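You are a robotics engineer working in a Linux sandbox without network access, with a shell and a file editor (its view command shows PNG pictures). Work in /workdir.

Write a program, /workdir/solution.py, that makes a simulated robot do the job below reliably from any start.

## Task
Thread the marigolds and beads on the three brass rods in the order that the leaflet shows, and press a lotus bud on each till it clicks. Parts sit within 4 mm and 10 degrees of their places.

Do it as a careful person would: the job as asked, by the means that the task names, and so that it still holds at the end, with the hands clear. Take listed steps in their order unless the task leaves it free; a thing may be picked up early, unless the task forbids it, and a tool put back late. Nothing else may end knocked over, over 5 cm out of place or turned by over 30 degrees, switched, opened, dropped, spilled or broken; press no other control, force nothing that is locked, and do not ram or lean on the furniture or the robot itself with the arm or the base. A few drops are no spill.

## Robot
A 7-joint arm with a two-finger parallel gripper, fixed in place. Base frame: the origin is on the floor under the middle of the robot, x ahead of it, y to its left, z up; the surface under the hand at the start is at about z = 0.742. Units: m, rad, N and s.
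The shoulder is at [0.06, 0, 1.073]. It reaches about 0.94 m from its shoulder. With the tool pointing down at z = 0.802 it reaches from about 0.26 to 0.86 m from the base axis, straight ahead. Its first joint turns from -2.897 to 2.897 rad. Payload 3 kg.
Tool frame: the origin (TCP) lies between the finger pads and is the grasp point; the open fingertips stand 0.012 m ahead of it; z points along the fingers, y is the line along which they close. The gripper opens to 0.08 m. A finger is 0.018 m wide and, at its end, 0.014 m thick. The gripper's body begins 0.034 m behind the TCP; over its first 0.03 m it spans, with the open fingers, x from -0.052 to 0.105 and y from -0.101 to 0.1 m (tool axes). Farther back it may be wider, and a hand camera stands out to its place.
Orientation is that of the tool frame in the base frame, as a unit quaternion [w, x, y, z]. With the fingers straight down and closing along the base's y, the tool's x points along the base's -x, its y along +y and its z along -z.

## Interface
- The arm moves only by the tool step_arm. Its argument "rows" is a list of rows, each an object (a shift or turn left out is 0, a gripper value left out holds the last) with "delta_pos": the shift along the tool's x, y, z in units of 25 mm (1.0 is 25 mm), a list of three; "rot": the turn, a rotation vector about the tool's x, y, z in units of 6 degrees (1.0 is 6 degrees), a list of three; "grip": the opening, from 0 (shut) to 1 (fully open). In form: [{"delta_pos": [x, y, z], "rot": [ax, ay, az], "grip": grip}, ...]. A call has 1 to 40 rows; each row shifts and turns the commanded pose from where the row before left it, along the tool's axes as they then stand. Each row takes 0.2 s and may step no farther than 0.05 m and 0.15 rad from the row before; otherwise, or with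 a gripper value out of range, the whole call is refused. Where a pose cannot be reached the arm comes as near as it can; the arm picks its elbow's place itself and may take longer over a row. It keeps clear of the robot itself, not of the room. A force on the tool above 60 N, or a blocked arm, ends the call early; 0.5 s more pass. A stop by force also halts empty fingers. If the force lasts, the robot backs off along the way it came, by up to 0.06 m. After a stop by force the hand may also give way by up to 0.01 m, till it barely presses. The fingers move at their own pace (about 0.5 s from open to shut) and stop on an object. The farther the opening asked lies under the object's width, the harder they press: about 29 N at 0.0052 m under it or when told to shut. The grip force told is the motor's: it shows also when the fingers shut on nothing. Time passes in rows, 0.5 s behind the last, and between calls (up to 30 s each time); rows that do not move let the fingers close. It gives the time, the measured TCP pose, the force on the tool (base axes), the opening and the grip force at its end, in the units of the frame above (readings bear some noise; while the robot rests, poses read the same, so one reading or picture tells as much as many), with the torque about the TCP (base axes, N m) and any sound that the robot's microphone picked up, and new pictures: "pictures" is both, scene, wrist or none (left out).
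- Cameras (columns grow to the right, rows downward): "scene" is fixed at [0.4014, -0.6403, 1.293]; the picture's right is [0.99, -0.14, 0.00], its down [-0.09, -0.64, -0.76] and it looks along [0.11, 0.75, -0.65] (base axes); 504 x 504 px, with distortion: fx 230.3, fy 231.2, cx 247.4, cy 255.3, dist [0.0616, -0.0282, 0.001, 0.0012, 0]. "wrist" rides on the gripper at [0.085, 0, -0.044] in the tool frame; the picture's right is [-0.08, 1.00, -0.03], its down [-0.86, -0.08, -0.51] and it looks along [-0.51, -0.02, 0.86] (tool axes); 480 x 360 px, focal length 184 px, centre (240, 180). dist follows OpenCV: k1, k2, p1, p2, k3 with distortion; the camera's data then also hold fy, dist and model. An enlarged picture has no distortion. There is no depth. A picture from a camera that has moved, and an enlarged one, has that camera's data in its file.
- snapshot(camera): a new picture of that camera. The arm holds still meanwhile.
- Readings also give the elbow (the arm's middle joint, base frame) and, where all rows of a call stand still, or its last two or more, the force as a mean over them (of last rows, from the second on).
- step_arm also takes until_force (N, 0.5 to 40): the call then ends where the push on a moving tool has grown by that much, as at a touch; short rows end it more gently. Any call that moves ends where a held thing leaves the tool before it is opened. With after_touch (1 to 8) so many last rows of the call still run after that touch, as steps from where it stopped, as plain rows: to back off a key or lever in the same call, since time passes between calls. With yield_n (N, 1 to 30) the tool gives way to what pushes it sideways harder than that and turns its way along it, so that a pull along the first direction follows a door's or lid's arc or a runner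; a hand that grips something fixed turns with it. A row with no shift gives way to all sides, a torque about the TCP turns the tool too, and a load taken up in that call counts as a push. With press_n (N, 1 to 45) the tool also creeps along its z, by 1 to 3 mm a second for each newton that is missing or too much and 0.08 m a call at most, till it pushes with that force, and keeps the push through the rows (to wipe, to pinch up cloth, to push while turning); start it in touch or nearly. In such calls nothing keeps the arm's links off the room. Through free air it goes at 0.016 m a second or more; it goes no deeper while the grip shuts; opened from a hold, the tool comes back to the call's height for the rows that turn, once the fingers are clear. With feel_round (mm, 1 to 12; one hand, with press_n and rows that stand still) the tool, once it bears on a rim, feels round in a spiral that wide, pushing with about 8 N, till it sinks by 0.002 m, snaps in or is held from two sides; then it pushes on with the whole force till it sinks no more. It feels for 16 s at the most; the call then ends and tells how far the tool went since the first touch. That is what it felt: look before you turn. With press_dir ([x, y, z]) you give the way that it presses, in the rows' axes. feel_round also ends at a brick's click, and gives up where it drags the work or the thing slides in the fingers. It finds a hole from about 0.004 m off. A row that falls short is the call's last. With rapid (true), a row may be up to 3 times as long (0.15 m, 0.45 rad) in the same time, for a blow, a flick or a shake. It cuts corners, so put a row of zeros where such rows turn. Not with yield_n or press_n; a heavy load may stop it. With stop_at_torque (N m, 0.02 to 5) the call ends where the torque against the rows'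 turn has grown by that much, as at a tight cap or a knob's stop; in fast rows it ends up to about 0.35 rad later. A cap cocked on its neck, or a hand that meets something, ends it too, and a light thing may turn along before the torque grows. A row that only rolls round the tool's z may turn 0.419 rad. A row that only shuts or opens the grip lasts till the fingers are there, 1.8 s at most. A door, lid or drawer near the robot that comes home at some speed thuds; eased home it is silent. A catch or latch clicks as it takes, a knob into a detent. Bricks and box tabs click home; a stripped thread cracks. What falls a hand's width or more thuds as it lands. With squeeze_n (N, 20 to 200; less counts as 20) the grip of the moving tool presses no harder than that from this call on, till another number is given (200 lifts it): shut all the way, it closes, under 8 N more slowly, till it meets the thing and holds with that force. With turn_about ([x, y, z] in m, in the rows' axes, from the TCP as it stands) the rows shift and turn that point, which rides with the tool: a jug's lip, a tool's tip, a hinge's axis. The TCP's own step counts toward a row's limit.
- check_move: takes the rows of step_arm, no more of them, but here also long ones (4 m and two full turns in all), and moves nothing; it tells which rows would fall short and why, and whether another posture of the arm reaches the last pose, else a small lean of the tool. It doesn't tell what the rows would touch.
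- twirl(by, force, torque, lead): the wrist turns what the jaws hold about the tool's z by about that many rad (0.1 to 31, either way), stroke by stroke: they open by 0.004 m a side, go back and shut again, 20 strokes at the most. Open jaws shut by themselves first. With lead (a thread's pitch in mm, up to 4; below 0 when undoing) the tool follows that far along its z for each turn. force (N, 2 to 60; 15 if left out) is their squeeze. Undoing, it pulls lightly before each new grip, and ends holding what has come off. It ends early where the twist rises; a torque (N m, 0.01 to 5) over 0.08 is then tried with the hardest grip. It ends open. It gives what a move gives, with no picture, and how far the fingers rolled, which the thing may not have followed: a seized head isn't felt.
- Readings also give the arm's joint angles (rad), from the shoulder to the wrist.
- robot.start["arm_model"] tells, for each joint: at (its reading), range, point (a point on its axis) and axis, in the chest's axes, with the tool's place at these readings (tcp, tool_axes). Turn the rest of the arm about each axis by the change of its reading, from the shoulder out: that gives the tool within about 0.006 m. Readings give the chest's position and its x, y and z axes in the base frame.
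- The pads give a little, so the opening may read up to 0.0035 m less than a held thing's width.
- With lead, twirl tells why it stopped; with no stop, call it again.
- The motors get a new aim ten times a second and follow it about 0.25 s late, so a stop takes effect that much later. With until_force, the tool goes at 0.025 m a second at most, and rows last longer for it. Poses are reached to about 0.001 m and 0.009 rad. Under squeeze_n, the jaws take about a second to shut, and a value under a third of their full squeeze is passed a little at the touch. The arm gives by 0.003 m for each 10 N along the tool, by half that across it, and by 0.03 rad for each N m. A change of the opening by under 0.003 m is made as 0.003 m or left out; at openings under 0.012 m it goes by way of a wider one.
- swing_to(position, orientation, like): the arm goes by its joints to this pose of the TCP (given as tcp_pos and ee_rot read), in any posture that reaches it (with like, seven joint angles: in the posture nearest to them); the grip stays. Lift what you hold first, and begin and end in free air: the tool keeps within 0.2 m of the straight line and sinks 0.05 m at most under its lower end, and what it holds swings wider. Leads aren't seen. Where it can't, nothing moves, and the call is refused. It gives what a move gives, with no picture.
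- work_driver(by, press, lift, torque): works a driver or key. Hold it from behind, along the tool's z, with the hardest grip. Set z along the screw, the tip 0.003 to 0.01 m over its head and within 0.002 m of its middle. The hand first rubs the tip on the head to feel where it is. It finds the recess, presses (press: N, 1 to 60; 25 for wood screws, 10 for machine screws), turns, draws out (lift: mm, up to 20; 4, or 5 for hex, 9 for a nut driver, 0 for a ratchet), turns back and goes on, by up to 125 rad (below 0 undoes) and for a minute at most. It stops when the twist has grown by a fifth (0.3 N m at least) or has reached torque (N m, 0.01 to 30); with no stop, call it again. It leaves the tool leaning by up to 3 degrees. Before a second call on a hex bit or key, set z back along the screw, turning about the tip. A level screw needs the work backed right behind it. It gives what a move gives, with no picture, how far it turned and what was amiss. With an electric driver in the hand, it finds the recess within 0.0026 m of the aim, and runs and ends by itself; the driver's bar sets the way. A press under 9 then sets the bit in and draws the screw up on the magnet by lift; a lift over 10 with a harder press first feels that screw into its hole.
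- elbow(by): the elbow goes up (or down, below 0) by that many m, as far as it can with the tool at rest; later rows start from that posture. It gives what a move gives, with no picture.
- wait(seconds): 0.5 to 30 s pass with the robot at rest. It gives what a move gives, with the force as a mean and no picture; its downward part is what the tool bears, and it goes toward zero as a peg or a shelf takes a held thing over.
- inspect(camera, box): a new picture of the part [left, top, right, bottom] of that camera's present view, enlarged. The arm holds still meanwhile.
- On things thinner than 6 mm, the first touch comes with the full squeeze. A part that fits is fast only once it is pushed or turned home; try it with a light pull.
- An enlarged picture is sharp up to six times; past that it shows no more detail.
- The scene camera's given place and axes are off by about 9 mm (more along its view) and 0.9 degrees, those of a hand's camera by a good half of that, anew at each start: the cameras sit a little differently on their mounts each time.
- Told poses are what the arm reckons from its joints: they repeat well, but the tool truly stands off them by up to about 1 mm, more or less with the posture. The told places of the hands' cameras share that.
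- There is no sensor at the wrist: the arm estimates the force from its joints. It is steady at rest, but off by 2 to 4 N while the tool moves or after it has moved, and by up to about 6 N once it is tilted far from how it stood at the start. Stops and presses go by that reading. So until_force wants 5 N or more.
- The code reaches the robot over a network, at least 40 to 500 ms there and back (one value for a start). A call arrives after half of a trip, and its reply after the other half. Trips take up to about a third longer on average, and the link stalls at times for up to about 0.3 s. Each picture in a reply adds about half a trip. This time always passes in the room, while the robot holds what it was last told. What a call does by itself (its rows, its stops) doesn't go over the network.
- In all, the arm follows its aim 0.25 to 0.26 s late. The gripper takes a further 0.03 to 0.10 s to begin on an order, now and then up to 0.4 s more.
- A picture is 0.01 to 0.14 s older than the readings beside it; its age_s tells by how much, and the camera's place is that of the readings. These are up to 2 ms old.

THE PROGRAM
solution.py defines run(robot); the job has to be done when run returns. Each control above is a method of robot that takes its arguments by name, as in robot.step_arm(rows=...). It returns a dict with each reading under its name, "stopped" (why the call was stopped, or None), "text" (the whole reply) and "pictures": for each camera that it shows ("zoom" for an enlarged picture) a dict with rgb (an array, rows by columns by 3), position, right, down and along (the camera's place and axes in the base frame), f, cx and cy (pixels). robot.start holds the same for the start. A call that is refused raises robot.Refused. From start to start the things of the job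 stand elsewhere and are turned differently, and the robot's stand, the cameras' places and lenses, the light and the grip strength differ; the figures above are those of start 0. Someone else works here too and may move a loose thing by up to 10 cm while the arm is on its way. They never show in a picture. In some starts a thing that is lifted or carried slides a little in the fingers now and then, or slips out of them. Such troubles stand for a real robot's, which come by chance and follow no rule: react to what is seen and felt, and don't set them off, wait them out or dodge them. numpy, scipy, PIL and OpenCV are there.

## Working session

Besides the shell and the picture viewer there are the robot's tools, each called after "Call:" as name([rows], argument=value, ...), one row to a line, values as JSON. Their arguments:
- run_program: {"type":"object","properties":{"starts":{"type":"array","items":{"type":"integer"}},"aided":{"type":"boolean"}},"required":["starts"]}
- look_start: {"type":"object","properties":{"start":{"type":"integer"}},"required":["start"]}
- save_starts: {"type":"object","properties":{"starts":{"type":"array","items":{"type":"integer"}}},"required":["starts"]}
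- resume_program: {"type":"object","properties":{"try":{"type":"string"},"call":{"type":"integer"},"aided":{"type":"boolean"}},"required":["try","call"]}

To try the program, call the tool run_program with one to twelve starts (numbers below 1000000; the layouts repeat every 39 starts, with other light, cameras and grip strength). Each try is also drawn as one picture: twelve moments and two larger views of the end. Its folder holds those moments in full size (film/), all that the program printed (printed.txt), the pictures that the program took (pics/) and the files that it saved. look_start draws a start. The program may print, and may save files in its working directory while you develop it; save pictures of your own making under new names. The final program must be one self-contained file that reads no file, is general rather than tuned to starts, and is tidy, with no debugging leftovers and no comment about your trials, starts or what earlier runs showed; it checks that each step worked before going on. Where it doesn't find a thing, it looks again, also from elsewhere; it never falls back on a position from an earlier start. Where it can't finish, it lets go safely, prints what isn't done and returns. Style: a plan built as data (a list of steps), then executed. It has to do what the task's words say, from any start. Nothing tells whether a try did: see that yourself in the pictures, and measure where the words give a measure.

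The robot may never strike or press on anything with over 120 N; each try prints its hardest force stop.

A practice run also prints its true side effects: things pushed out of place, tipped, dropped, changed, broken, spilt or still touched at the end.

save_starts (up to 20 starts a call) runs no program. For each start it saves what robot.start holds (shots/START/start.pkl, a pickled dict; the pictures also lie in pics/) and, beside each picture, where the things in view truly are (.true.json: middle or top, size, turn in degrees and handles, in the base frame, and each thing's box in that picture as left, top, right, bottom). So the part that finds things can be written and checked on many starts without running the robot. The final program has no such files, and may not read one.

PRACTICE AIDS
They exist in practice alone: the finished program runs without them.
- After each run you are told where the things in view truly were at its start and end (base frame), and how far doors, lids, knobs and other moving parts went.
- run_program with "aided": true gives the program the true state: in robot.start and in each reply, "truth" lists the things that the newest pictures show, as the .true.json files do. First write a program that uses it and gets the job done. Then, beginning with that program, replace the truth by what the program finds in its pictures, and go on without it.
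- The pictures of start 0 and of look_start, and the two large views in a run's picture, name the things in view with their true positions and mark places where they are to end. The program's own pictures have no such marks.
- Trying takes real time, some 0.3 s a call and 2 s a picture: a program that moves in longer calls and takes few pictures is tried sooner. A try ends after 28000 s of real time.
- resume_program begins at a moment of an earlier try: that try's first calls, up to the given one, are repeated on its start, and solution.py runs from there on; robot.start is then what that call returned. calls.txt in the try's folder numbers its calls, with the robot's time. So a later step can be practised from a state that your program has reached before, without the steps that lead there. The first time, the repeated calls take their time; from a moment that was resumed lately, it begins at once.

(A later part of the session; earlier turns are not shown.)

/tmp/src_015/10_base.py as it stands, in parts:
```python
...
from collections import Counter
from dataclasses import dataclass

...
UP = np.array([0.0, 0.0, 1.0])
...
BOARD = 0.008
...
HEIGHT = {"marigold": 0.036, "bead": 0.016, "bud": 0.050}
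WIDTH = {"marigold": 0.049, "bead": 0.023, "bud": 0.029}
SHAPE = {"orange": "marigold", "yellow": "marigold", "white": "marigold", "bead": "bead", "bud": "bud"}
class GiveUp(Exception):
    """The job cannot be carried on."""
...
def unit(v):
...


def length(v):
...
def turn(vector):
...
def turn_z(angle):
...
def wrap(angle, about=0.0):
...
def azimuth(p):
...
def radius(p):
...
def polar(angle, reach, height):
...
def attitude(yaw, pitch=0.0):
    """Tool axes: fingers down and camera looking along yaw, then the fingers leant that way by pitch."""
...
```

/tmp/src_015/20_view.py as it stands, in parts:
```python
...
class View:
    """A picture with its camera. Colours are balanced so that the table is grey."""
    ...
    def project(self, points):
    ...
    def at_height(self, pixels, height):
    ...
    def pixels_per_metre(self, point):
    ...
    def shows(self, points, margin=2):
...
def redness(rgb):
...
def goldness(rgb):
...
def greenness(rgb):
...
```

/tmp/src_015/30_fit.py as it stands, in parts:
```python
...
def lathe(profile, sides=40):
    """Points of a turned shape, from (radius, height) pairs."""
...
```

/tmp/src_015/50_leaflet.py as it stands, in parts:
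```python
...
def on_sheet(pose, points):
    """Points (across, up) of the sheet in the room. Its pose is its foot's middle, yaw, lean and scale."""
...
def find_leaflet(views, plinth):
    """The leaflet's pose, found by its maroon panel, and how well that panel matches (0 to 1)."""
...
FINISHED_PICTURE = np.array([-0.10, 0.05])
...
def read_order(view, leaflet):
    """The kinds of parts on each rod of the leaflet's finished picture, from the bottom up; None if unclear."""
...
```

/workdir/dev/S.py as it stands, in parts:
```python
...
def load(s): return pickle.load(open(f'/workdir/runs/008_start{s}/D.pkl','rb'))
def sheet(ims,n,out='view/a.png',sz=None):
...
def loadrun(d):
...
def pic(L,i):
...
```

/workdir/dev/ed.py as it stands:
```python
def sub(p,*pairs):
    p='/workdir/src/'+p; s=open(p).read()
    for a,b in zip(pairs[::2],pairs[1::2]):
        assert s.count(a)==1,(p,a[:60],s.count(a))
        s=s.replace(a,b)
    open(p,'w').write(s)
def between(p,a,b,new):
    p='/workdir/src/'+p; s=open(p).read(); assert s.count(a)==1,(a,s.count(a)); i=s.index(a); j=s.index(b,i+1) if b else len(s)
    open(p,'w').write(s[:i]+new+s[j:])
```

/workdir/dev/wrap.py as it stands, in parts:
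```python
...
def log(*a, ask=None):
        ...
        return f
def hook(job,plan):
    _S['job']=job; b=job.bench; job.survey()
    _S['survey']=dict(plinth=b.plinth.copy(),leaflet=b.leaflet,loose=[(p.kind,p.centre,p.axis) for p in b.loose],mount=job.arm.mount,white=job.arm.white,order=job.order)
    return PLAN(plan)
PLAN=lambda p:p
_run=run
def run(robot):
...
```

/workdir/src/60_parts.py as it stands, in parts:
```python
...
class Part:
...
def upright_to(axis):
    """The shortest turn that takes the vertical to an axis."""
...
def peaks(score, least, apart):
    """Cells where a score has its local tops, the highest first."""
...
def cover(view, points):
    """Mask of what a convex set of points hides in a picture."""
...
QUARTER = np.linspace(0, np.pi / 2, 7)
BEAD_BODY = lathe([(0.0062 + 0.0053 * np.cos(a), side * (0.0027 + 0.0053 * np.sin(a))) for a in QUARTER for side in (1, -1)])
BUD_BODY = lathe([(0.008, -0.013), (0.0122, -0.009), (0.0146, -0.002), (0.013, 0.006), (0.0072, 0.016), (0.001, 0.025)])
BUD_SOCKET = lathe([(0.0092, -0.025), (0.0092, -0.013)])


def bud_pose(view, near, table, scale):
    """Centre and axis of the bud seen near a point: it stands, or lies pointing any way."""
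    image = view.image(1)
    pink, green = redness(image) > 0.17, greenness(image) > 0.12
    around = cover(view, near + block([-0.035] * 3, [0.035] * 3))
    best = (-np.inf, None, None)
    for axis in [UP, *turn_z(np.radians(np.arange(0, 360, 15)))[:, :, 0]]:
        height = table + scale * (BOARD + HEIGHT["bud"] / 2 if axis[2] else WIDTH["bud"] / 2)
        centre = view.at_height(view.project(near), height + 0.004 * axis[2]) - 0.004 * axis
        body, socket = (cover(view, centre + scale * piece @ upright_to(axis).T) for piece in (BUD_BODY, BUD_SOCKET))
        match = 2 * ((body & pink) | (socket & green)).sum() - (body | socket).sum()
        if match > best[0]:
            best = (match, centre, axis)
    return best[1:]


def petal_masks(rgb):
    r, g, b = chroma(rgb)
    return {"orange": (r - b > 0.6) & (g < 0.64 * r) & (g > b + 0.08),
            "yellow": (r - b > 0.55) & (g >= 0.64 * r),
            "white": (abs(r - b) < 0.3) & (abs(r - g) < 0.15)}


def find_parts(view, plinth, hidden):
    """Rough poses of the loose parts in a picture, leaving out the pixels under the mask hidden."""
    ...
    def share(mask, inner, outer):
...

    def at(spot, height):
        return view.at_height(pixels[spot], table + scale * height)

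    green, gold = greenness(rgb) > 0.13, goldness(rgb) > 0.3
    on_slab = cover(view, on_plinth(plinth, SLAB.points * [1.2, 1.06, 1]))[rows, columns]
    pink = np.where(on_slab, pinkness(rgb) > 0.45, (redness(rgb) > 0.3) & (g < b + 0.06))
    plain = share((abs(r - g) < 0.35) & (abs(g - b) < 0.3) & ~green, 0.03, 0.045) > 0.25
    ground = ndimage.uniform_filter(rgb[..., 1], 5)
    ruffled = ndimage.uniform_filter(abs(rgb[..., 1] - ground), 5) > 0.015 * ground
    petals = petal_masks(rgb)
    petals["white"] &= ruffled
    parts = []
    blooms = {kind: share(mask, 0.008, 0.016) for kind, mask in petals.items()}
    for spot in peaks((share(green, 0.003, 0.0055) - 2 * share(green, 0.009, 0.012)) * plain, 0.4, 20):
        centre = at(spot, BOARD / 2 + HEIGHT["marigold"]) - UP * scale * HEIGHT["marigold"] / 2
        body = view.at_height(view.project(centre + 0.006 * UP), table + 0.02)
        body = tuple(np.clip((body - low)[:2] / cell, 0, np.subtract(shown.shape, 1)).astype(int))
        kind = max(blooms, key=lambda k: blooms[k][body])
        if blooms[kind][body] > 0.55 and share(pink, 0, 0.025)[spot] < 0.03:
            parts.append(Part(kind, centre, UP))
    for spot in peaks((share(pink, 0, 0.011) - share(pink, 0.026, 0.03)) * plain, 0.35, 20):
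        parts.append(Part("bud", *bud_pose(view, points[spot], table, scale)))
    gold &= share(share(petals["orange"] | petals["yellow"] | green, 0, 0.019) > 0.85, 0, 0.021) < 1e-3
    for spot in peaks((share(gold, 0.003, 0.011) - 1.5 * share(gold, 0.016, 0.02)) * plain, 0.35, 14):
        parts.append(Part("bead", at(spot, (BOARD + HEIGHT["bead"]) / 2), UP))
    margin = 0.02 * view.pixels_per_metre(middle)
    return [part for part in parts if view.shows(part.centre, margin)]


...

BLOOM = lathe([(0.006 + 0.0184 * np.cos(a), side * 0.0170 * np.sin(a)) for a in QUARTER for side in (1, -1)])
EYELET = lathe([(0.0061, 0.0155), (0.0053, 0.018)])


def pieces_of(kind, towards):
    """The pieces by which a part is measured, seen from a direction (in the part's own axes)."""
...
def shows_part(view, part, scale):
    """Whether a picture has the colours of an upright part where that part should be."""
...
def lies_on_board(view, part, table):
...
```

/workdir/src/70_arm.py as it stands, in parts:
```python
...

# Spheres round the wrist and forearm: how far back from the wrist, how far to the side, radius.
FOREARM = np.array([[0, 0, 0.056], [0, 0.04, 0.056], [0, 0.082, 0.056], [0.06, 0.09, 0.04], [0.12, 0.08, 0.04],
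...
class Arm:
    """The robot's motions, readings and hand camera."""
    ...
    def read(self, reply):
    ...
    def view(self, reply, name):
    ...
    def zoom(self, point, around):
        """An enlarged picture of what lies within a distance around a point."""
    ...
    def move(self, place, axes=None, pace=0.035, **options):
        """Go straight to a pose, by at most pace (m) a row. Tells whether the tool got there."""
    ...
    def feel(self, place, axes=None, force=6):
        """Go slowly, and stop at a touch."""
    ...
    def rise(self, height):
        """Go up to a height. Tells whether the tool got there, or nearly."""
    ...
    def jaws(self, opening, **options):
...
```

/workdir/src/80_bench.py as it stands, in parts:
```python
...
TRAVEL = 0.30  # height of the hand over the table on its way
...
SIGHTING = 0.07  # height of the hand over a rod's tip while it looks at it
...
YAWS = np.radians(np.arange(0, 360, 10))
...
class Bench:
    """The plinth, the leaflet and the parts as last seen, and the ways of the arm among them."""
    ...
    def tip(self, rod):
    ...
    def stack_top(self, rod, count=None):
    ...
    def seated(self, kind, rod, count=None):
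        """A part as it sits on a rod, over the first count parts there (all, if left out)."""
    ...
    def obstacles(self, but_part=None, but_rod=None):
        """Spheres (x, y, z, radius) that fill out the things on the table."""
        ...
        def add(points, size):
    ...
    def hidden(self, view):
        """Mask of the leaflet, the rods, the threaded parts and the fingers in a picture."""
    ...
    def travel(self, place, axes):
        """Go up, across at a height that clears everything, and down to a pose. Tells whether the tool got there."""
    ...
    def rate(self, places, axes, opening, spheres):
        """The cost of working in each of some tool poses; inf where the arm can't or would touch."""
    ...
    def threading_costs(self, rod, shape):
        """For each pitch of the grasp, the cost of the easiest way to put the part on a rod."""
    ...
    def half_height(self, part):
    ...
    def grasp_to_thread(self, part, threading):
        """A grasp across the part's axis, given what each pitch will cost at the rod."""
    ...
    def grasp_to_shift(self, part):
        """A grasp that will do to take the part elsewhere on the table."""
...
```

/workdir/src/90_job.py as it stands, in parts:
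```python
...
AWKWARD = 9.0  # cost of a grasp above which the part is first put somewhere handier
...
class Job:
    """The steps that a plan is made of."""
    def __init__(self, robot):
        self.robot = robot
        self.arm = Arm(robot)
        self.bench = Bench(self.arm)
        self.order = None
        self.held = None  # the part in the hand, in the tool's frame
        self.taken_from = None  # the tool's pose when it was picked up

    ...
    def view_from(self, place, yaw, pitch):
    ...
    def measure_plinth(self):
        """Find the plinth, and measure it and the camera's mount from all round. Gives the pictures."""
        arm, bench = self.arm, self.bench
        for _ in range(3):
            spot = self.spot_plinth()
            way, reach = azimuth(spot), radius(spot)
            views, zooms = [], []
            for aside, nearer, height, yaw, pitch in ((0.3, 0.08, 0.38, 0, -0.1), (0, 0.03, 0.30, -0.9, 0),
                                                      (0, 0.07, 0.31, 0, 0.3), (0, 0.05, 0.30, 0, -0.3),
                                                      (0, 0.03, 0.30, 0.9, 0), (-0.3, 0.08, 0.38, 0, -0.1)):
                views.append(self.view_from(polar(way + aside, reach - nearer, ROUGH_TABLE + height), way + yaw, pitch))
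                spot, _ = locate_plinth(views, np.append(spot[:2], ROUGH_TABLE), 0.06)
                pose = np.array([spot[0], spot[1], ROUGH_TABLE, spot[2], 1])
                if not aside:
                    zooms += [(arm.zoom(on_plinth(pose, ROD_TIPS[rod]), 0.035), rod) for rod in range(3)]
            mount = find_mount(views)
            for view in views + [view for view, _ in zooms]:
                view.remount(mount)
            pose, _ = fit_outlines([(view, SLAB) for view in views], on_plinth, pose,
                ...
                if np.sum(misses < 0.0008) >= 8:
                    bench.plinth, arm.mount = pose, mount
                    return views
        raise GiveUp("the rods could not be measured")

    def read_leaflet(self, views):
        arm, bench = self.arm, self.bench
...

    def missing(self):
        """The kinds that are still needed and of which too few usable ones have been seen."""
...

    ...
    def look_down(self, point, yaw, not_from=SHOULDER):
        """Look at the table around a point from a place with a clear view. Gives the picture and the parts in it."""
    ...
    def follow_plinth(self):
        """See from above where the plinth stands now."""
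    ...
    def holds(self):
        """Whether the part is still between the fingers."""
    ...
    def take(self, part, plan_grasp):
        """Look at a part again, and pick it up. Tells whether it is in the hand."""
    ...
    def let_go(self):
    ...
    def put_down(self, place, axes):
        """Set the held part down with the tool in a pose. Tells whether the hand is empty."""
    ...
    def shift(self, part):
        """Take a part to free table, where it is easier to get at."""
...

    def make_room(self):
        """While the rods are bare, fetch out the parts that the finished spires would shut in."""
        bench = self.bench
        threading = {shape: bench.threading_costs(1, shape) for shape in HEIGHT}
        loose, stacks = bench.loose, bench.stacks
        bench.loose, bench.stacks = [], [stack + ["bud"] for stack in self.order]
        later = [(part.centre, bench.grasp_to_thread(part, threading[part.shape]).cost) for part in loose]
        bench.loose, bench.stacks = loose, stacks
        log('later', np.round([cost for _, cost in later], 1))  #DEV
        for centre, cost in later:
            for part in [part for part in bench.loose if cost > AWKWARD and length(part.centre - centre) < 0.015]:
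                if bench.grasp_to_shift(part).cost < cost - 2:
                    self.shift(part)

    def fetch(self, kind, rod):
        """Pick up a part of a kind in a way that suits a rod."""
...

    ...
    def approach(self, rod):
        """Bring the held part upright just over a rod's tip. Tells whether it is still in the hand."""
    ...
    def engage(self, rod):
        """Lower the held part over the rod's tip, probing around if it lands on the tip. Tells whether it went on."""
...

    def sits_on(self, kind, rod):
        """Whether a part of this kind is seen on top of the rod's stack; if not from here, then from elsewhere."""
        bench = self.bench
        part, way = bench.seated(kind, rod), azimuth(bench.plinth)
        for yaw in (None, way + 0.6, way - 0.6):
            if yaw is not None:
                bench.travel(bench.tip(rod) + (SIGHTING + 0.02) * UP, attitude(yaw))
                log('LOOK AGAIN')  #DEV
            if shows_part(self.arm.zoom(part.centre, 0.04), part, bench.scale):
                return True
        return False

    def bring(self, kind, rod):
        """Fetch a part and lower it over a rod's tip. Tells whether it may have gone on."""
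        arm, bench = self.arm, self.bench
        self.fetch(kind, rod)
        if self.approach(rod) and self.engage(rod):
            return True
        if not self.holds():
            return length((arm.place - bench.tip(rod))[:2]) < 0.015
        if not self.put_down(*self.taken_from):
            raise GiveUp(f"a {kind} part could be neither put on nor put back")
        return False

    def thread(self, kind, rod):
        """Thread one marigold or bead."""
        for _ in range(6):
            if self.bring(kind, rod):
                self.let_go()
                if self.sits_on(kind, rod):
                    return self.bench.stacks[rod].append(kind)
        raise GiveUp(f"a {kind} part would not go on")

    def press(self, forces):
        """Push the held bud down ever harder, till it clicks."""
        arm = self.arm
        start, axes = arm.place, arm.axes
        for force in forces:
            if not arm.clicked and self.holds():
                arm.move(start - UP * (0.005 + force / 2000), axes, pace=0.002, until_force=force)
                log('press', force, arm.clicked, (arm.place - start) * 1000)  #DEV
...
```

```bash
cd /workdir; python dev/sv.py 015; cd dev; python - <<'E'
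from ed import *
between('90_job.py','    def make_room(self','    def fetch(self','''    def make_room(self):
        """While the rods are bare, fetch out the parts that the finished spires would shut in."""
        bench, finished = self.bench, copy(self.bench)
        finished.loose, finished.stacks = [], [stack + ["bud"] for stack in self.order]
        threading = {shape: bench.threading_costs(1, shape) for shape in HEIGHT}
        later = [(part.centre, finished.grasp_to_thread(part, threading[part.shape]).cost) for part in bench.loose]
        log('later', np.round([cost for _, cost in later], 1))  #DEV
        for centre, cost in later * 3:
            for part in [part for part in bench.loose if cost > AWKWARD and length(part.centre - centre) < 0.015]:
                if bench.grasp_to_shift(part).cost < cost - 2:
                    self.shift(part)

''')
sub('10_base.py','from dataclasses','from copy import copy\nfrom dataclasses')
between('90_job.py','    def sits_on(self',None,'''    def sits_on(self, kind, rod):
        """Whether a part of this kind is seen on top of the rod's stack; if not from here, then from elsewhere."""
        bench = self.bench
        for aside in (None, 0.6, -0.6, 0.2):
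            if aside is not None:
                self.follow_plinth()
                bench.travel(bench.tip(rod) + (SIGHTING + 0.03) * UP, attitude(azimuth(bench.plinth) + aside))
                log('LOOK AGAIN')  #DEV
            part = bench.seated(kind, rod)
            if shows_part(self.arm.zoom(part.centre, 0.04), part, bench.scale):
                return True
        return False

    def bring(self, kind, rod):
        """Fetch a part and lower it over a rod's tip. Tells whether it may have gone on."""
        arm, bench = self.arm, self.bench
        self.fetch(kind, rod)
        if self.approach(rod) and self.engage(rod):
            return True
        if not self.holds():
            return length((arm.place - bench.tip(rod))[:2]) < 0.015
        if not self.put_down(*self.taken_from):
            raise GiveUp(f"a {kind} part could be neither put on nor put back")
        return False

    def thread(self, kind, rod):
        """Thread one marigold or bead."""
        for _ in range(6):
            if self.bring(kind, rod):
                self.let_go()
                if self.sits_on(kind, rod):
                    self.bench.stacks[rod].append(kind)
                    return
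        raise GiveUp(f"a {kind} part would not go on")

    def press(self, forces):
        """Push down ever harder till there is a click, unless the hand slides on."""
        arm = self.arm
        start, axes = arm.place, arm.axes
        for force in forces:
            if not arm.clicked and start[2] - arm.place[2] < 0.006:
                arm.move(start - UP * (0.005 + force / STIFFNESS), axes, pace=0.002, until_force=force)
                log('press', force, arm.clicked, (arm.place - start) * 1000)  #DEV

    def press_from_above(self, rod):
        """Press the bud that sits on a rod with the end of a shut finger."""
        arm, bench = self.arm, self.bench
        home = bench.stack_top(rod) + UP * FINGER_END
        options = attitude(YAWS)
        places = home + 0.03 * UP + 0.005 * options[:, :, 1]
        best = bench.rate(places, options, 0, bench.obstacles()).argmin()
        arm.jaws(0, squeeze_n=200)
        if bench.travel(places[best], options[best]):
            arm.feel(places[best] - 0.032 * UP, options[best])
            log('top', (arm.place - home) * 1000)  #DEV
            self.press((20, 30, 40))
            self.let_go()

    def cap(self, rod):
        """Put a bud on a rod and press it till it clicks."""
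        self.arm.clicked = False
        for _ in range(6):
            if self.bring("bud", rod):
                if self.holds():
                    self.press(IN_HAND)
                self.let_go()
                if self.sits_on("bud", rod):
                    break
        else:
            raise GiveUp("a bud would not go on")
        self.bench.stacks[rod].append("bud")
        if not self.arm.clicked:
            self.press_from_above(rod)
        if not self.arm.clicked:
            self.doubts.append(f"no click was heard from the bud on rod {rod}")

    def stand_clear(self):
        """Set down what is still in the hand, and lift the hand away."""
        if self.holds() and not self.put_down(*self.taken_from):
            self.arm.feel(np.append(self.arm.place[:2], self.bench.table + 0.02))
            self.let_go()
        self.arm.rise(self.bench.table + TRAVEL + 0.05)


# ---------------------------------------------------------------- the plan

PREPARATION = [("measure_plinth",), ("read_leaflet",), ("survey",), ("make_room",)]
IN_HAND = (14, 22, 30)


def assembly(order):
    """The steps of the leaflet: layer by layer across the rods, then the buds."""
    plan = []
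    for layer in range(max(map(len, order))):
        plan += [("thread", stack[layer], rod) for rod, stack in enumerate(order) if layer < len(stack)]
    return plan + [("cap", rod) for rod in (0, 2, 1)]


def carry_out(job, plan):
    """Do the steps of a plan in turn. Tells whether all of them were done."""
    for done, (step, *details) in enumerate(plan):
        try:
            log('STEP', plan[done])  #DEV
            getattr(job, step)(*details)
        except (GiveUp, job.robot.Refused) as reason:
            print(f"The spires are not finished: {reason}. Steps not done: {plan[done:]}")
            return False
    return True


def run(robot):
    job = Job(robot)
    if carry_out(job, PREPARATION) and carry_out(job, assembly(job.order)):
        print(", but ".join(["All three rods are threaded and capped"] + job.doubts) + ".")
    job.stand_clear()
''')
sub('90_job.py','''        self.order = None
''','''        self.overviews = []  # wide pictures of the plinth and the leaflet
        self.order = None  # the kinds of parts for each rod, from the bottom up
        self.doubts = []
''','''from all round. Gives the pictures."""''','''from all round."""''',
'''                    bench.plinth, arm.mount = pose, mount
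                    return views''','''                    bench.plinth, arm.mount, self.overviews = pose, mount, views
                    return''')
between('90_job.py','    def read_leaflet','    def missing','''    def read_leaflet(self):
        """Read the order of the parts off the leaflet, from place to place till two readings agree."""
        bench, readings = self.bench, []
        for aside, back in ((0, 0.12), (0.06, 0.16), (-0.06, 0.10), (0, 0.2), (0.1, 0.1), (-0.1, 0.16)):
            bench.leaflet, seen = find_leaflet(self.overviews, bench.plinth)
            picture, yaw = on_sheet(bench.leaflet, FINISHED_PICTURE), bench.leaflet[3]
            place = picture + turn_z(yaw) @ [-back, aside, 0]
            place = polar(azimuth(place), min(radius(place), 0.72), bench.table + TRAVEL + 0.02)
            self.overviews.append(self.view_from(place, yaw, 0.1))
            self.order = read_order(self.arm.zoom(picture, 0.075), bench.leaflet)
            log('leaflet', bench.leaflet, seen, self.order)  #DEV
            if self.order and self.order in readings:
                return
            readings.append(self.order)
        raise GiveUp("the leaflet could not be read")

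''')
sub('70_arm.py','''# Spheres round''','''FINGER_END = 0.012  # how far the fingertips stand ahead of the TCP
STIFFNESS = 2000  # of the arm along the tool (N/m)
# Spheres round''')
s=open('/workdir/dev/wrap.py').read()
i=s.index('def hook'); j=s.index('_run=run')
s=s[:i]+'''_survey=Job.survey
def _sv(job):
    _S['job']=job; b=job.bench; _survey(job)
    if 'survey' not in _S: _S['survey']=dict(plinth=b.plinth.copy(),leaflet=b.leaflet,loose=[(p.kind,p.centre,p.axis) for p in b.loose],mount=job.arm.mount,white=job.arm.white,order=job.order)
Job.survey=_sv
_assembly=assembly
def assembly(order): return PLAN(_assembly(order))
PLAN=lambda p:p
'''+s[j:]
open('/workdir/dev/wrap.py','w').write(s)
E
cat > /workdir/dev/drop.py <<'E'
def _drop(job,kind,h):
    b,arm=job.bench,job.arm
    parts=[p for p in b.loose if p.shape==kind and not any(length(p.centre[:2]-q[:2])<.05 for q in _S['all'])]
    if not parts: return
    part=min(parts,key=lambda p:b.grasp_to_shift(p).cost)
    if not job.take(part,b.grasp_to_shift): return
    rng=np.random.default_rng(len(_L))
    arm.move(np.append(arm.place[:2],b.table+h))
    arm.move(arm.place,arm.axes@turn([0,rng.uniform(.2,.9),0]))
    at=arm.place.copy()
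    job.robot.step_arm(rows=[dict(grip=1,delta_pos=[0,.3,0])]+[dict(delta_pos=[0,.3,0])]*2); job.held=None
    arm.read(job.robot.wait(seconds=3))
    for k in range(2):
        v,found=job.look_down(np.append(at[:2],b.table),azimuth(at)+k*1.5)
    t=[t for t in _S['truth'] if kind in t['name'] and 'board' not in t['name'] and 'leaf' not in t['name']]
    t=sorted(t,key=lambda t:length(at[:2]-t['centre'][:2]))[:2]
    log('DROPPED',part.kind,h,[(((t_['centre']-at)[:2]*1000).round().tolist(),t_['tilt']) for t_ in t])
    _S['all']+=[np.array(t[0]['centre'])] if t else []
Job.drop=_drop
PLAN=lambda p:[('drop',k,h) for k,h in [('marigold',.12),('bead',.12),('marigold',.25),('bead',.25),('marigold',.18),('bead',.18),('marigold',.3),('bead',.3),('marigold',.1),('marigold',.15),('marigold',.2),('bud',.15)]]+[('survey',)]
E
cd /workdir; dev/mk.sh "$(cat dev/drop.py)"
```

```text
015_start1 [-0.4  0.5  1.  -1.8 -3.3] 15 maxerr 6 lying 1 swing [0.439 0.002] 469 obybybwbooby
015_start10 [-0.4 -0.1  1.6  8.  -5.6] 15 maxerr 8 lying 1 swing [0.413 0.002] 458 obybybwbooby
015_start12 [-0.2  0.2  1.5  4.9 -5.8] 15 maxerr 7 lying 1 swing [0.371 0.002] 440 obybybwbooby
015_start13 [ 0.3  0.2 -0.5 -7.8  2.4] 15 maxerr 6 lying 1 swing [0.407 0.002] 452 obybybwbooby
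015_start14 [ 0.6 -1.7  0.4 10.1  1.1] 16 maxerr 414 lying 1 swing [0.428 0.002] 490 obybybwbooby
015_start15 [ 0.2  0.5  1.2  5.3 -3.6] 15 maxerr 5 lying 1 swing [0.334 0.002] 450 obybybwbooby
015_start16 [-0.6  0.   1.2 -1.6 -8.2] 15 maxerr 11 lying 1 swing [0.386 0.002] 446 obybybwbooby
015_start18 [-0.2 -0.3 -1.3  7.3  4.9] 15 maxerr 5 lying 1 swing [0.476 0.002] 454 obybybwbooby
015_start20 [-0.1  0.4  0.8  4.8 -3.2] 15 maxerr 7 lying 1 swing [0.412 0.002] 460 obybybwbooby
015_start22 [ 1.2  0.3 -0.6 -1.9  2.9] 15 maxerr 6 lying 1 swing [0.484 0.002] 460 obybybwbooby
015_start23 [-0.7 -1.   0.  -0.8 -5.9] 15 maxerr 7 lying 1 swing [0.358 0.002] 485 obybybwbooby
015_start9 [-0.4 -0.9 -0.8  2.8  3.5] 15 maxerr 19 lying 0 swing [0.387 0.002] 457 obybybwbooby
1671 solution.py
```

Call:
run_program(starts=[24,25], aided=true)

```text
start 24: the program ran to its end; ended at 396 s after 335 calls; force stops 0; side effects: none; picture: runs/016_start24/film.png
truly, at the start (base frame, m): spire plinth middle [0.601, 0.302, 0.834], turned -48.0 degrees; silk marigold middle [0.41, 0.53, 0.765], turned -88.0 degrees; gilt bead middle [0.895, 0.091, 0.747], turned -104.0 degrees; silk marigold middle [0.533, 0.479, 0.765], turned -167.0 degrees; gilt bead middle [0.666, -0.099, 0.747], turned -124.0 degrees; silk marigold middle [0.479, 0.585, 0.765], turned 47.0 degrees; gilt bead middle [0.74, 0.061, 0.756], turned 84.0 degrees; silk marigold middle [0.48, 0.443, 0.765], turned 104.0 degrees; gilt bead middle [0.693, 0.059, 0.756], turned -3.0 degrees; silk marigold middle [0.603, 0.586, 0.757], turned 105.0 degrees; silk marigold middle [0.403, 0.71, 0.765], turned -57.0 degrees; gilt bead middle [0.776, 0.211, 0.747], turned 101.0 degrees; silk marigold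 middle [0.711, 0.377, 0.757], turned -52.0 degrees; lotus bud middle [0.735, 0.136, 0.772], turned -123.0 degrees; lotus bud middle [0.787, 0.068, 0.772], turned -39.0 degrees; lotus bud middle [0.547, 0.151, 0.753], turned -45.0 degrees
truly, at the end (base frame, m): spire plinth middle [0.601, 0.302, 0.834], turned -48.0 degrees; silk marigold middle [0.36, 0.356, 0.761], turned 122.0 degrees; gilt bead middle [0.917, 0.052, 0.747], turned -91.0 degrees; silk marigold middle [0.492, 0.405, 0.763], turned -132.0 degrees; gilt bead middle [0.678, -0.182, 0.747], turned 143.0 degrees; silk marigold middle [0.479, 0.585, 0.765], turned 47.0 degrees; gilt bead middle [0.74, 0.061, 0.756], turned 84.0 degrees; silk marigold middle [0.467, 0.441, 0.765], turned 99.0 degrees; gilt bead middle [0.511, -0.058, 0.75], turned -122.0 degrees; silk marigold middle [0.275, 0.422, 0.761], turned 5.0 degrees; silk marigold middle [0.28, 0.323, 0.763], turned -44.0 degrees; gilt bead middle [0.622, 0.039, 0.75], turned -117.0 degrees; silk marigold middle [0.738, 0.261, 0.763], turned -123.0 degrees; lotus bud middle [0.854, 0.232, 0.754], turned -4.0 degrees; lotus bud middle [0.787, 0.068, 0.772], turned -39.0 degrees; lotus bud middle [0.547, 0.151, 0.753], turned -45.0 degrees
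All three rods are threaded and capped.

start 25: the program ran to its end; ended at 436 s after 328 calls; force stops 0; side effects: ms orange15 on the floor; ms orange20 on the floor; ms bead21 on the floor; ms bud2 on the floor; picture: runs/016_start25/film.png
truly, at the start (base frame, m): spire plinth middle [0.511, 0.011, 0.834], turned -84.0 degrees; silk marigold middle [0.566, 0.285, 0.765], turned -144.0 degrees; gilt bead middle [0.694, -0.119, 0.747], turned -119.0 degrees; silk marigold middle [0.665, 0.277, 0.757], turned 101.0 degrees; gilt bead middle [0.646, -0.065, 0.747], turned 62.0 degrees; silk marigold middle [0.468, 0.191, 0.765], turned -84.0 degrees; gilt bead middle [0.506, -0.291, 0.755], turned -50.0 degrees; silk marigold middle [0.571, 0.221, 0.765], turned -94.0 degrees; gilt bead middle [0.504, -0.217, 0.755], turned 1.0 degrees; silk marigold middle [0.394, 0.546, 0.757], turned -3.0 degrees; silk marigold middle [0.453, 0.272, 0.765], turned 21.0 degrees; gilt bead middle [0.369, -0.223, 0.747], turned 100.0 degrees; silk marigold middle [0.573, 0.395, 0.757], turned -48.0 degrees; lotus bud middle [0.594, -0.207, 0.771], turned -149.0 degrees; lotus bud middle [0.568, -0.254, 0.771], turned 82.0 degrees; lotus bud middle [0.634, -0.372, 0.753], turned 9.0 degrees
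truly, at the end (base frame, m): spire plinth middle [0.511, 0.011, 0.834], turned -84.0 degrees; silk marigold middle [0.571, 0.269, 0.765], turned -145.0 degrees; gilt bead middle [0.593, -0.093, 0.749], turned -127.0 degrees; silk marigold middle [0.701, 0.244, 0.757], turned -21.0 degrees; gilt bead middle [0.646, -0.065, 0.747], turned 62.0 degrees; silk marigold middle [0.468, 0.191, 0.765], turned -84.0 degrees; gilt bead middle [0.477, -0.317, 0.747], turned -78.0 degrees; silk marigold middle [0.571, 0.22, 0.765], turned -94.0 degrees; gilt bead middle [0.504, -0.217, 0.755], turned 1.0 degrees; gilt bead middle [-0.205, -0.233, 0.007], turned 111.0 degrees; silk marigold middle [0.494, 0.33, 0.765], turned -27.0 degrees; lotus bud middle [0.594, -0.207, 0.771], turned -149.0 degrees; lotus bud middle [0.568, -0.254, 0.771], turned 82.0 degrees
All three rods are threaded and capped.
```

```bash
cd /workdir; grep -hE 'DROPPED|survey|leaflet|SHIFT|later|CRASH' runs/016_*/log.txt | cut -c1-160; cat > dev/u20.py <<'E'
from S import *
ims=[]
for d in('016_start24','016_start25'):
    L=loadrun(d); seen=[]
    for i,(n,k,e) in enumerate(L['calls']):
        if n!='inspect': continue
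        v=None
        for t in e['truth']:
            if t['name'] in('silk marigold','gilt bead') and 8<t['tilt']<172 and t['centre'][2]>.7:
                v=v or pic(L,i); c=np.array(t['centre'])
                if v.shows(c,60) and sum(length(c-q)<.01 for q in seen)<2:
                    seen.append(c); u,w=v.project(c); h=int(.04*v.pixels_per_metre(c))
                    im=cv2.resize(cv2.getRectSubPix(v.raw,(2*h,2*h),(u,w)),(200,200),interpolation=cv2.INTER_CUBIC)
                    cv2.putText(im,f"{d[-2:]}:{i+1} t{t['tilt']} {v.pixels_per_metre(c)/1000:.1f}",(3,15),0,.5,(0,255,255),1); ims.append(im)
sheet(ims,7)
E
cd dev; python u20.py
```

```text
28 16s STEP ('read_leaflet',)
31 22s leaflet [0.7785, 0.4515, 0.7403, 0.565, 1.1221, 1.0027] 0.9999999999999999 [['orange', 'bead', 'yellow'], ['bead', 'yellow', 'bead', 'white', 'bead', 'or
34 26s leaflet [0.7776, 0.4515, 0.741, 0.5631, 1.1161, 1.0033] 0.9999999999999998 [['orange', 'bead', 'yellow'], ['bead', 'yellow', 'bead', 'white', 'bead', 'or
34 26s STEP ('survey',)
60 48s survey {} 15
60 48s later [0.7, 4.6, 0.4, 0.3, 0.3, 0.4, 0.2, 2.9, 3.2, 1.5, 1.1, 0.7, 0.1, 0.2, 0.9]
81 79s DROPPED orange 0.12 [([69.0, 55.0], 0), ([70.0, -87.0], 0)]
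102 110s DROPPED bead 0.12 [([11.0, -83.0], 180), ([26.0, 158.0], 0)]
123 140s DROPPED orange 0.25 [([77.0, -125.0], 0), ([201.0, -124.0], 0)]
144 169s DROPPED bead 0.25 [([46.0, 2.0], 0), ([82.0, 152.0], 0)]
165 196s DROPPED yellow 0.18 [([-66.0, -38.0], 0), ([-41.0, -75.0], 90)]
186 224s DROPPED bead 0.18 [([-35.0, -152.0], 0), ([120.0, -122.0], 0)]
206 252s DROPPED orange 0.3 [([-122.0, -0.0], 0), ([-134.0, -144.0], 0)]
226 285s DROPPED bead 0.3 [([24.0, -40.0], 0), ([-153.0, -31.0], 0)]
249 313s DROPPED yellow 0.1 [([27.0, -117.0], 90), ([-219.0, 27.0], 90)]
270 340s DROPPED bud 0.15 [([51.0, -70.0], 0), ([118.0, 94.0], 90)]
270 340s STEP ('survey',)
334 394s survey {'orange': 1, 'yellow': 2} 12
29 20s STEP ('read_leaflet',)
32 26s leaflet [0.7384, 0.0087, 0.7401, 0.1735, 1.1137, 1.0018] 0.9666666666666666 [['orange', 'bead', 'yellow'], ['bead', 'yellow', 'bead', 'white', 'bead', 'o
35 31s leaflet [0.7383, 0.0085, 0.7403, 0.1743, 1.1103, 1.0015] 0.9714285714285713 [['orange', 'bead', 'yellow'], ['bead', 'yellow', 'bead', 'white', 'bead', 'o
35 31s STEP ('survey',)
59 54s survey {} 15
59 54s later [0.5, 1.3, 0.4, 0.5, 2.2, 0.6, 2.0, 1.0, 1.2, 1.0, 0.6, 0.3, 0.4, 0.9, 0.3]
87 96s DROPPED bead 0.12 [([-48.0, 54.0], 0), ([-102.0, 26.0], 90)]
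108 130s DROPPED yellow 0.25 [([-77.0, -64.0], 180), ([-5.0, -109.0], 0)]
129 163s DROPPED bead 0.25 [([133.0, 7.0], 0), ([135.0, -67.0], 0)]
150 196s DROPPED yellow 0.18 [([37.0, -32.0], 180), ([-98.0, 9.0], 0)]
171 230s DROPPED bead 0.18 [([-27.0, -26.0], 0), ([-0.0, 74.0], 0)]
191 261s DROPPED orange 0.3 [([41.0, 57.0], 180), ([15.0, -82.0], 0)]
222 307s DROPPED orange 0.1 [([6.0, -15.0], 0), ([6.0, -64.0], 0)]
245 341s DROPPED orange 0.2 [([39.0, -239.0], 180), ([116.0, -300.0], 0)]
266 373s DROPPED bud 0.15 [([-66.0, 117.0], 0), ([-40.0, 164.0], 0)]
266 373s STEP ('survey',)
328 435s survey {'orange': 2, 'bead': 1, 'bud': 1} 11
```

View /workdir/view/a.png

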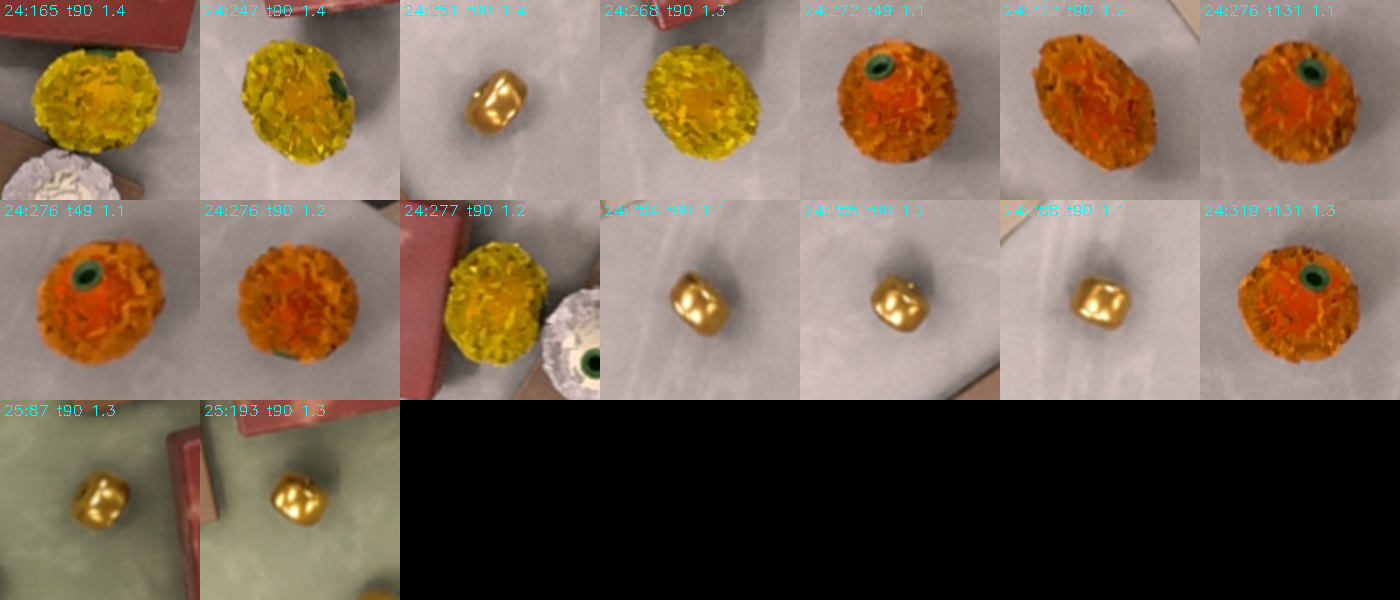

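```bash
cd /workdir/dev; python - <<'E'
from ed import *
between('60_parts.py','def bud_pose','def petal_masks','''def half_height(shape, axis):
    return (axis[2] ** 2 * HEIGHT[shape] + (1 - axis[2] ** 2) * WIDTH[shape]) / 2


def resting_pose(view, kind, near, floor, scale):
    """Centre and axis of the part seen near a point: it stands, or lies pointing any way."""
    shape, pixel, image = SHAPE[kind], view.project(near), view.image(1)
    green = greenness(image) > 0.12
    ink = {"bud": redness(image) > 0.17, "bead": ndimage.binary_fill_holes(goldness(image) > 0.25), **bloom_masks(image)}[kind]

    def cut(mask, reach):
        size = 2 * int(reach * view.pixels_per_metre(near)) + 1
        return cv2.getRectSubPix(mask.astype(np.float32), (size, size), tuple(pixel - 0.5))

    filled, trimmed = 2 * cut(ink | green, 0.046) - 1, cut(green, 0.046)
    best = (-np.inf, None, None)
    for axis in [UP, *lathe([(np.sin(tilt), np.cos(tilt)) for tilt in RESTING_TILTS[shape]], 24)]:
        centre = view.at_height(pixel, floor + scale * half_height(shape, axis))
        facing = 1 if kind == "bud" else np.sign(axis @ (view.place - centre))
        body, trim = (cover(view, centre + scale * piece @ upright_to(facing * axis).T) for piece in BODY_AND_TRIM[shape])
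        match = (cv2.matchTemplate(filled, cut(body | trim, 0.03), cv2.TM_CCORR)
                 + 2 * cv2.matchTemplate(trimmed, cut(trim, 0.03), cv2.TM_CCORR)) * (UPB if axis is UP else 1)
        if match.max() > best[0]:
            shift = np.array(np.unravel_index(match.argmax(), match.shape))[::-1] - len(match) // 2
            best = (match.max(), view.at_height(pixel + shift, centre[2]), axis)
        SC.append(match.max())  #DEV
    return best[1:]


def bloom_masks(rgb):
    """The petal masks of a picture; white petals are told from the table by their ruffles."""
    ground = ndimage.uniform_filter(rgb[..., 1], 5)
    masks = petal_masks(rgb)
    masks["white"] &= ndimage.uniform_filter(abs(rgb[..., 1] - ground), 5) > 0.015 * ground
    return masks


''')
sub('60_parts.py','''    ground = ndimage.uniform_filter(rgb[..., 1], 5)
    ruffled = ndimage.uniform_filter(abs(rgb[..., 1] - ground), 5) > 0.015 * ground
    petals = petal_masks(rgb)
    petals["white"] &= ruffled
''','''    petals = bloom_masks(rgb)
''','''        parts.append(Part("bud", *bud_pose(view, points[spot], table, scale)))
''','''        parts.append(Part("bud", *resting_pose(view, "bud", points[spot], table + BOARD / 2, scale)))
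    for kind, mask in petals.items():
        for spot in peaks((share(mask, 0, 0.016) - share(mask, 0.029, 0.033)) * plain, 0.6, 20):
            centre = at(spot, WIDTH["marigold"] / 2)
            if all(length(centre - other.centre) > 0.028 for other in parts):
                parts.append(Part(kind, centre, UP))
                parts[-1].dbg = (share(mask, 0, 0.016)[spot], share(mask, 0.029, 0.033)[spot])  #DEV
''','''BLOOM = lathe([(0.006 + 0.0184 * np.cos(a), side * 0.0170 * np.sin(a)) for a in QUARTER for side in (1, -1)])
EYELET = lathe([(0.0061, 0.0155), (0.0053, 0.018)])


''','','''BUD_SOCKET = lathe([(0.0092, -0.025), (0.0092, -0.013)])
''','''BUD_SOCKET = lathe([(0.0092, -0.025), (0.0092, -0.013)])
BLOOM = lathe([(0.006 + 0.0184 * np.cos(a), side * 0.0170 * np.sin(a)) for a in QUARTER for side in (1, -1)])
EYELET = lathe([(0.0061, 0.0155), (0.0053, 0.018)])
BODY_AND_TRIM = {"marigold": (BLOOM, EYELET), "bead": (BEAD_BODY, np.zeros((0, 3))), "bud": (BUD_BODY, BUD_SOCKET)}
RESTING_TILTS = {"marigold": (0.86, np.pi / 2), "bead": (np.pi / 2,), "bud": (np.pi / 2,)}
UPB = 1.0
SC = []  #DEV
''')
E
cat > u21.py <<'E'
from S import *
import os
# all table looks: detection vs truth, and resting pose
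rows=[];FP=[];ims=[]
for d in sorted(glob.glob('../runs/01[456]_start*')):
    d=os.path.basename(d); L=loadrun(d); S=L['survey']
    class R: pass
    r=R(); r.start=pickle.load(open(f'/workdir/shots/{int(d.split("start")[1])%39}/start.pkl','rb'))
    b=Bench(Arm(r)); b.plinth=S['plinth']; b.leaflet=S['leaflet']
    steps=[(int(l.split()[0]),eval(l.split('STEP')[1])) for l in open(f'../runs/{d}/log.txt') if 'STEP' in l]
    for i,(n,k,e) in enumerate(L['calls']):
        if n!='inspect' or i<34 or k['box'][2]-k['box'][0]<95: continue
        v=pic(L,i)
        if v.place[2]<b.table+.3 or v.pixels_per_metre(v.at_height(v.size/2,b.table))>2000: continue
        b.stacks=[[],[],[]]
        for (c,st),(c2,_) in zip(steps,steps[1:]):
            if c2<=i and st[0]=='thread': b.stacks[st[2]].append(st[1])
            if c2<=i and st[0]=='cap': b.stacks[st[1]].append('bud')
        b.arm.place=np.array(v.o['tcp_pos']); b.arm.axes=v.tool; b.arm.opening=v.o['grip_width']
        rows.append((d,i+1,v,b.hidden(v),b.plinth))
pickle.dump([(d,i,v.__dict__,h,p) for d,i,v,h,p in rows],open('/tmp/looks.pkl','wb')); print(len(rows))
E
python u21.py
cat > u22.py <<'E'
from S import *
from multiprocessing import Pool
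cv2.setNumThreads(1)
D=pickle.load(open('/tmp/looks.pkl','rb'))
def one(k):
    d,i,vd,h,pl=D[k]; v=View.__new__(View); v.__dict__=vd; out=[]
    for p in find_parts(v,pl,h):
        if radius(p.centre)>.98: continue
        T=[t for t in v.truth if t['name'] in('silk marigold','gilt bead','lotus bud') and p.shape in t['name']]
        t=min(T,key=lambda t:length(p.centre-t['centre'])) if T else dict(centre=[9,9,9],tilt=0)
        SC.clear(); floor=pl[2]+BOARD*lies_on_board(v,p,pl[2]); c,a=resting_pose(v,p.kind,p.centre,floor,pl[4])
        u,w=v.project(p.centre); hh=int(.05*v.pixels_per_metre(p.centre))
        out.append(dict(d=d,i=i,kind=p.kind,err=length(p.centre-t['centre']),err2=length((c-t['centre'])[:2]),tilt=t['tilt'],est=np.degrees(np.arccos(a[2])),ratio=max(SC[1:])/max(SC[0],1),dbg=getattr(p,'dbg',None),
            obl=np.degrees(np.arccos(unit(v.place-p.centre)[2])),off=length(v.project(p.centre)-v.size/2),n=len(v.truth),im=cv2.resize(cv2.getRectSubPix(v.raw,(2*hh,2*hh),(u,w)),(140,140))))
    return out
with Pool(2) as P: R=sum(P.map(one,range(len(D))),[])
pickle.dump(R,open('/tmp/det.pkl','wb'))
E
time python u22.py
cat > u23.py <<'E'
from S import *
R=pickle.load(open('/tmp/det.pkl','rb')); ims=[]
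def show(r,t):
    im=r['im'].copy(); cv2.putText(im,f"{r['d'][2:3]}.{r['d'][9:]}:{r['i']}",(2,12),0,.4,(0,255,255)); cv2.putText(im,t,(2,134),0,.4,(0,255,255)); ims.append(im)
for kind in SHAPE:
    for tilted in(0,1):
        x=[r for r in R if r['kind']==kind and r['err']<.022 and (8<r['tilt']<172)==tilted and (tilted or r['off']<70)]
        if x: print(kind,'tilted' if tilted else 'upright',len(x),'ratio',np.percentile([r['ratio'] for r in x],[0,5,50,95,100]).round(2),'err2',np.percentile([r['err2']*1000 for r in x],[50,95,100]).round(1),'tilt wrong',sum(abs(r['est']-min(r['tilt'],180-r['tilt']))>10 for r in x))
fp=[r for r in R if r['err']>.022]; print('FP',len(fp),Counter((r['kind'],r['dbg'] is not None) for r in fp))
for r in R:
    if r['dbg'] and (r['err']>.022 or not 8<r['tilt']<172) and len(ims)<40: show(r,f"{r['kind'][:3]} {r['dbg'][0]:.2f} {r['dbg'][1]:.2f} {r['err']*1000:.0f}")
print([(np.round(r['dbg'],2).tolist()) for r in R if r['dbg'] and r['err']<.022 and 8<r['tilt']<172][:12])
if ims: sheet(ims,10)
E
python u23.py
```

```text
846
orange upright 92 ratio [0.89 0.9  0.93 0.96 1.  ] err2 [0.9 2.  2.9] tilt wrong 0
orange tilted 14 ratio [1.04 1.09 1.24 1.5  1.52] err2 [1.9 4.3 4.9] tilt wrong 0
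yellow upright 91 ratio [0.85 0.88 0.91 0.94 0.95] err2 [0.8 2.3 4.1] tilt wrong 0
yellow tilted 17 ratio [1.11 1.13 1.21 1.38 1.38] err2 [1.4 2.9 3.8] tilt wrong 2
white upright 30 ratio [0.76 0.8  0.86 0.9  0.93] err2 [0.9 2.3 5.3] tilt wrong 0
bead upright 169 ratio [  0.89   0.93   1.11  12.17 132.31] err2 [1.5 3.1 4.7] tilt wrong 125
bead tilted 20 ratio [1.21 1.26 1.57 5.92 8.49] err2 [1.7 2.5 2.8] tilt wrong 0
bud upright 84 ratio [0.58 0.6  0.66 1.   1.45] err2 [ 1.   7.6 32.5] tilt wrong 5
bud tilted 150 ratio [1.05 1.31 1.98 2.94 4.18] err2 [1.3 4.4 6.3] tilt wrong 2
FP 131 Counter({('white', True): 52, ('bead', False): 52, ('bud', False): 17, ('orange', True): 9, ('yellow', True): 1})
[[1.0, 0.0], [1.0, 0.0], [1.0, 0.0], [1.0, -0.0], [1.0, 0.0], [1.0, -0.0], [1.0, -0.0], [0.9900000095367432, 0.0], [1.0, -0.0], [0.9700000286102295, 0.0], [0.9300000071525574, 0.0], [1.0, -0.0]]
real	3m58.976s
user	7m46.732s
sys	0m3.266s
```

View /workdir/view/a.png

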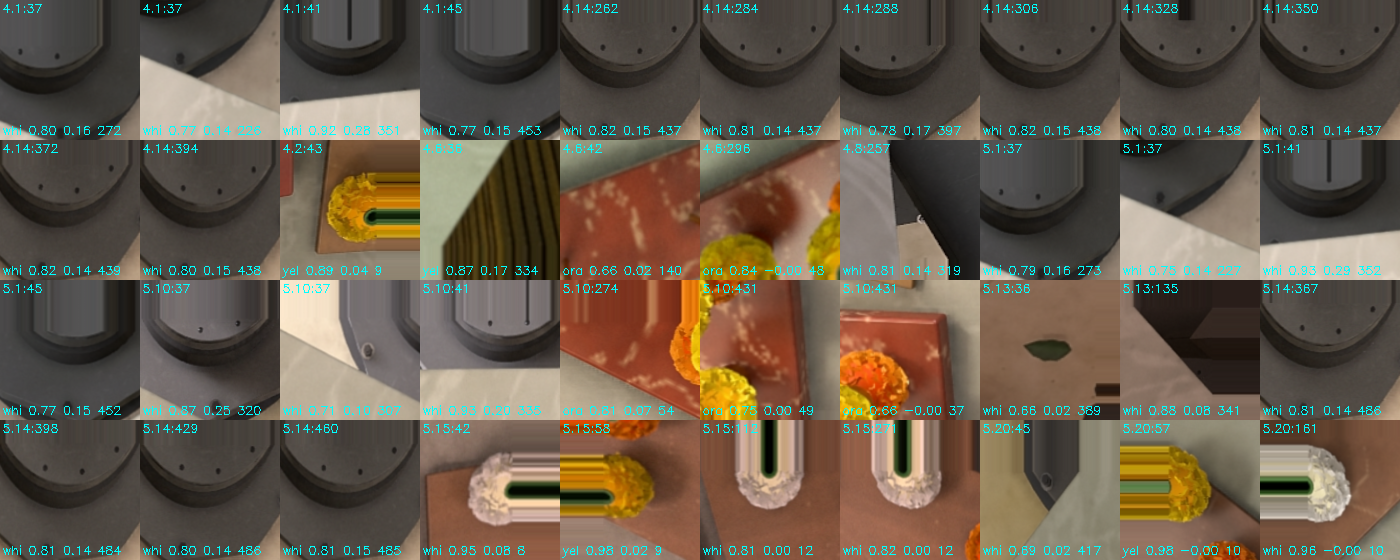

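```bash
cd /workdir/dev; cat > u24.py <<'E'
from S import *
R=pickle.load(open('/tmp/det.pkl','rb')); ims=[]
def show(r,t):
    im=r['im'].copy(); cv2.putText(im,f"{r['d'][2:3]}.{r['d'][9:]}:{r['i']}",(2,12),0,.4,(0,255,255)); cv2.putText(im,t,(2,134),0,.4,(0,255,255)); ims.append(im)
x=[r for r in R if r['kind']=='bud' and r['err']<.022 and (r['off']<70 or r['tilt']>8) and abs(r['est']-r['tilt'])>10]
for r in x[:10]: show(r,f"bud {r['ratio']:.2f} t{r['tilt']}")
x=[r for r in R if r['kind']=='bud' and r['err']>.022]
for r in x[:13]: show(r,f"budFP {r['err']*1000:.0f} n{r['n']}")
seen=set()
for r in R:
    if r['kind']=='bead' and r['err']>.022 and (r['d'][9:],round(r['err'],1)) not in seen and len(ims)<40: seen.add((r['d'][9:],round(r['err'],1))); show(r,f"beadFP {r['err']*1000:.0f} n{r['n']}")
x=[r for r in R if r['kind']=='bead' and r['err']<.022 and r['off']<70 and r['tilt']<8 and r['ratio']>1.2]
for r in x[::len(x)//10][:10]: show(r,f"bead {r['ratio']:.2f}")
sheet(ims,10)
E
python u24.py
```

```text
(no output)
```

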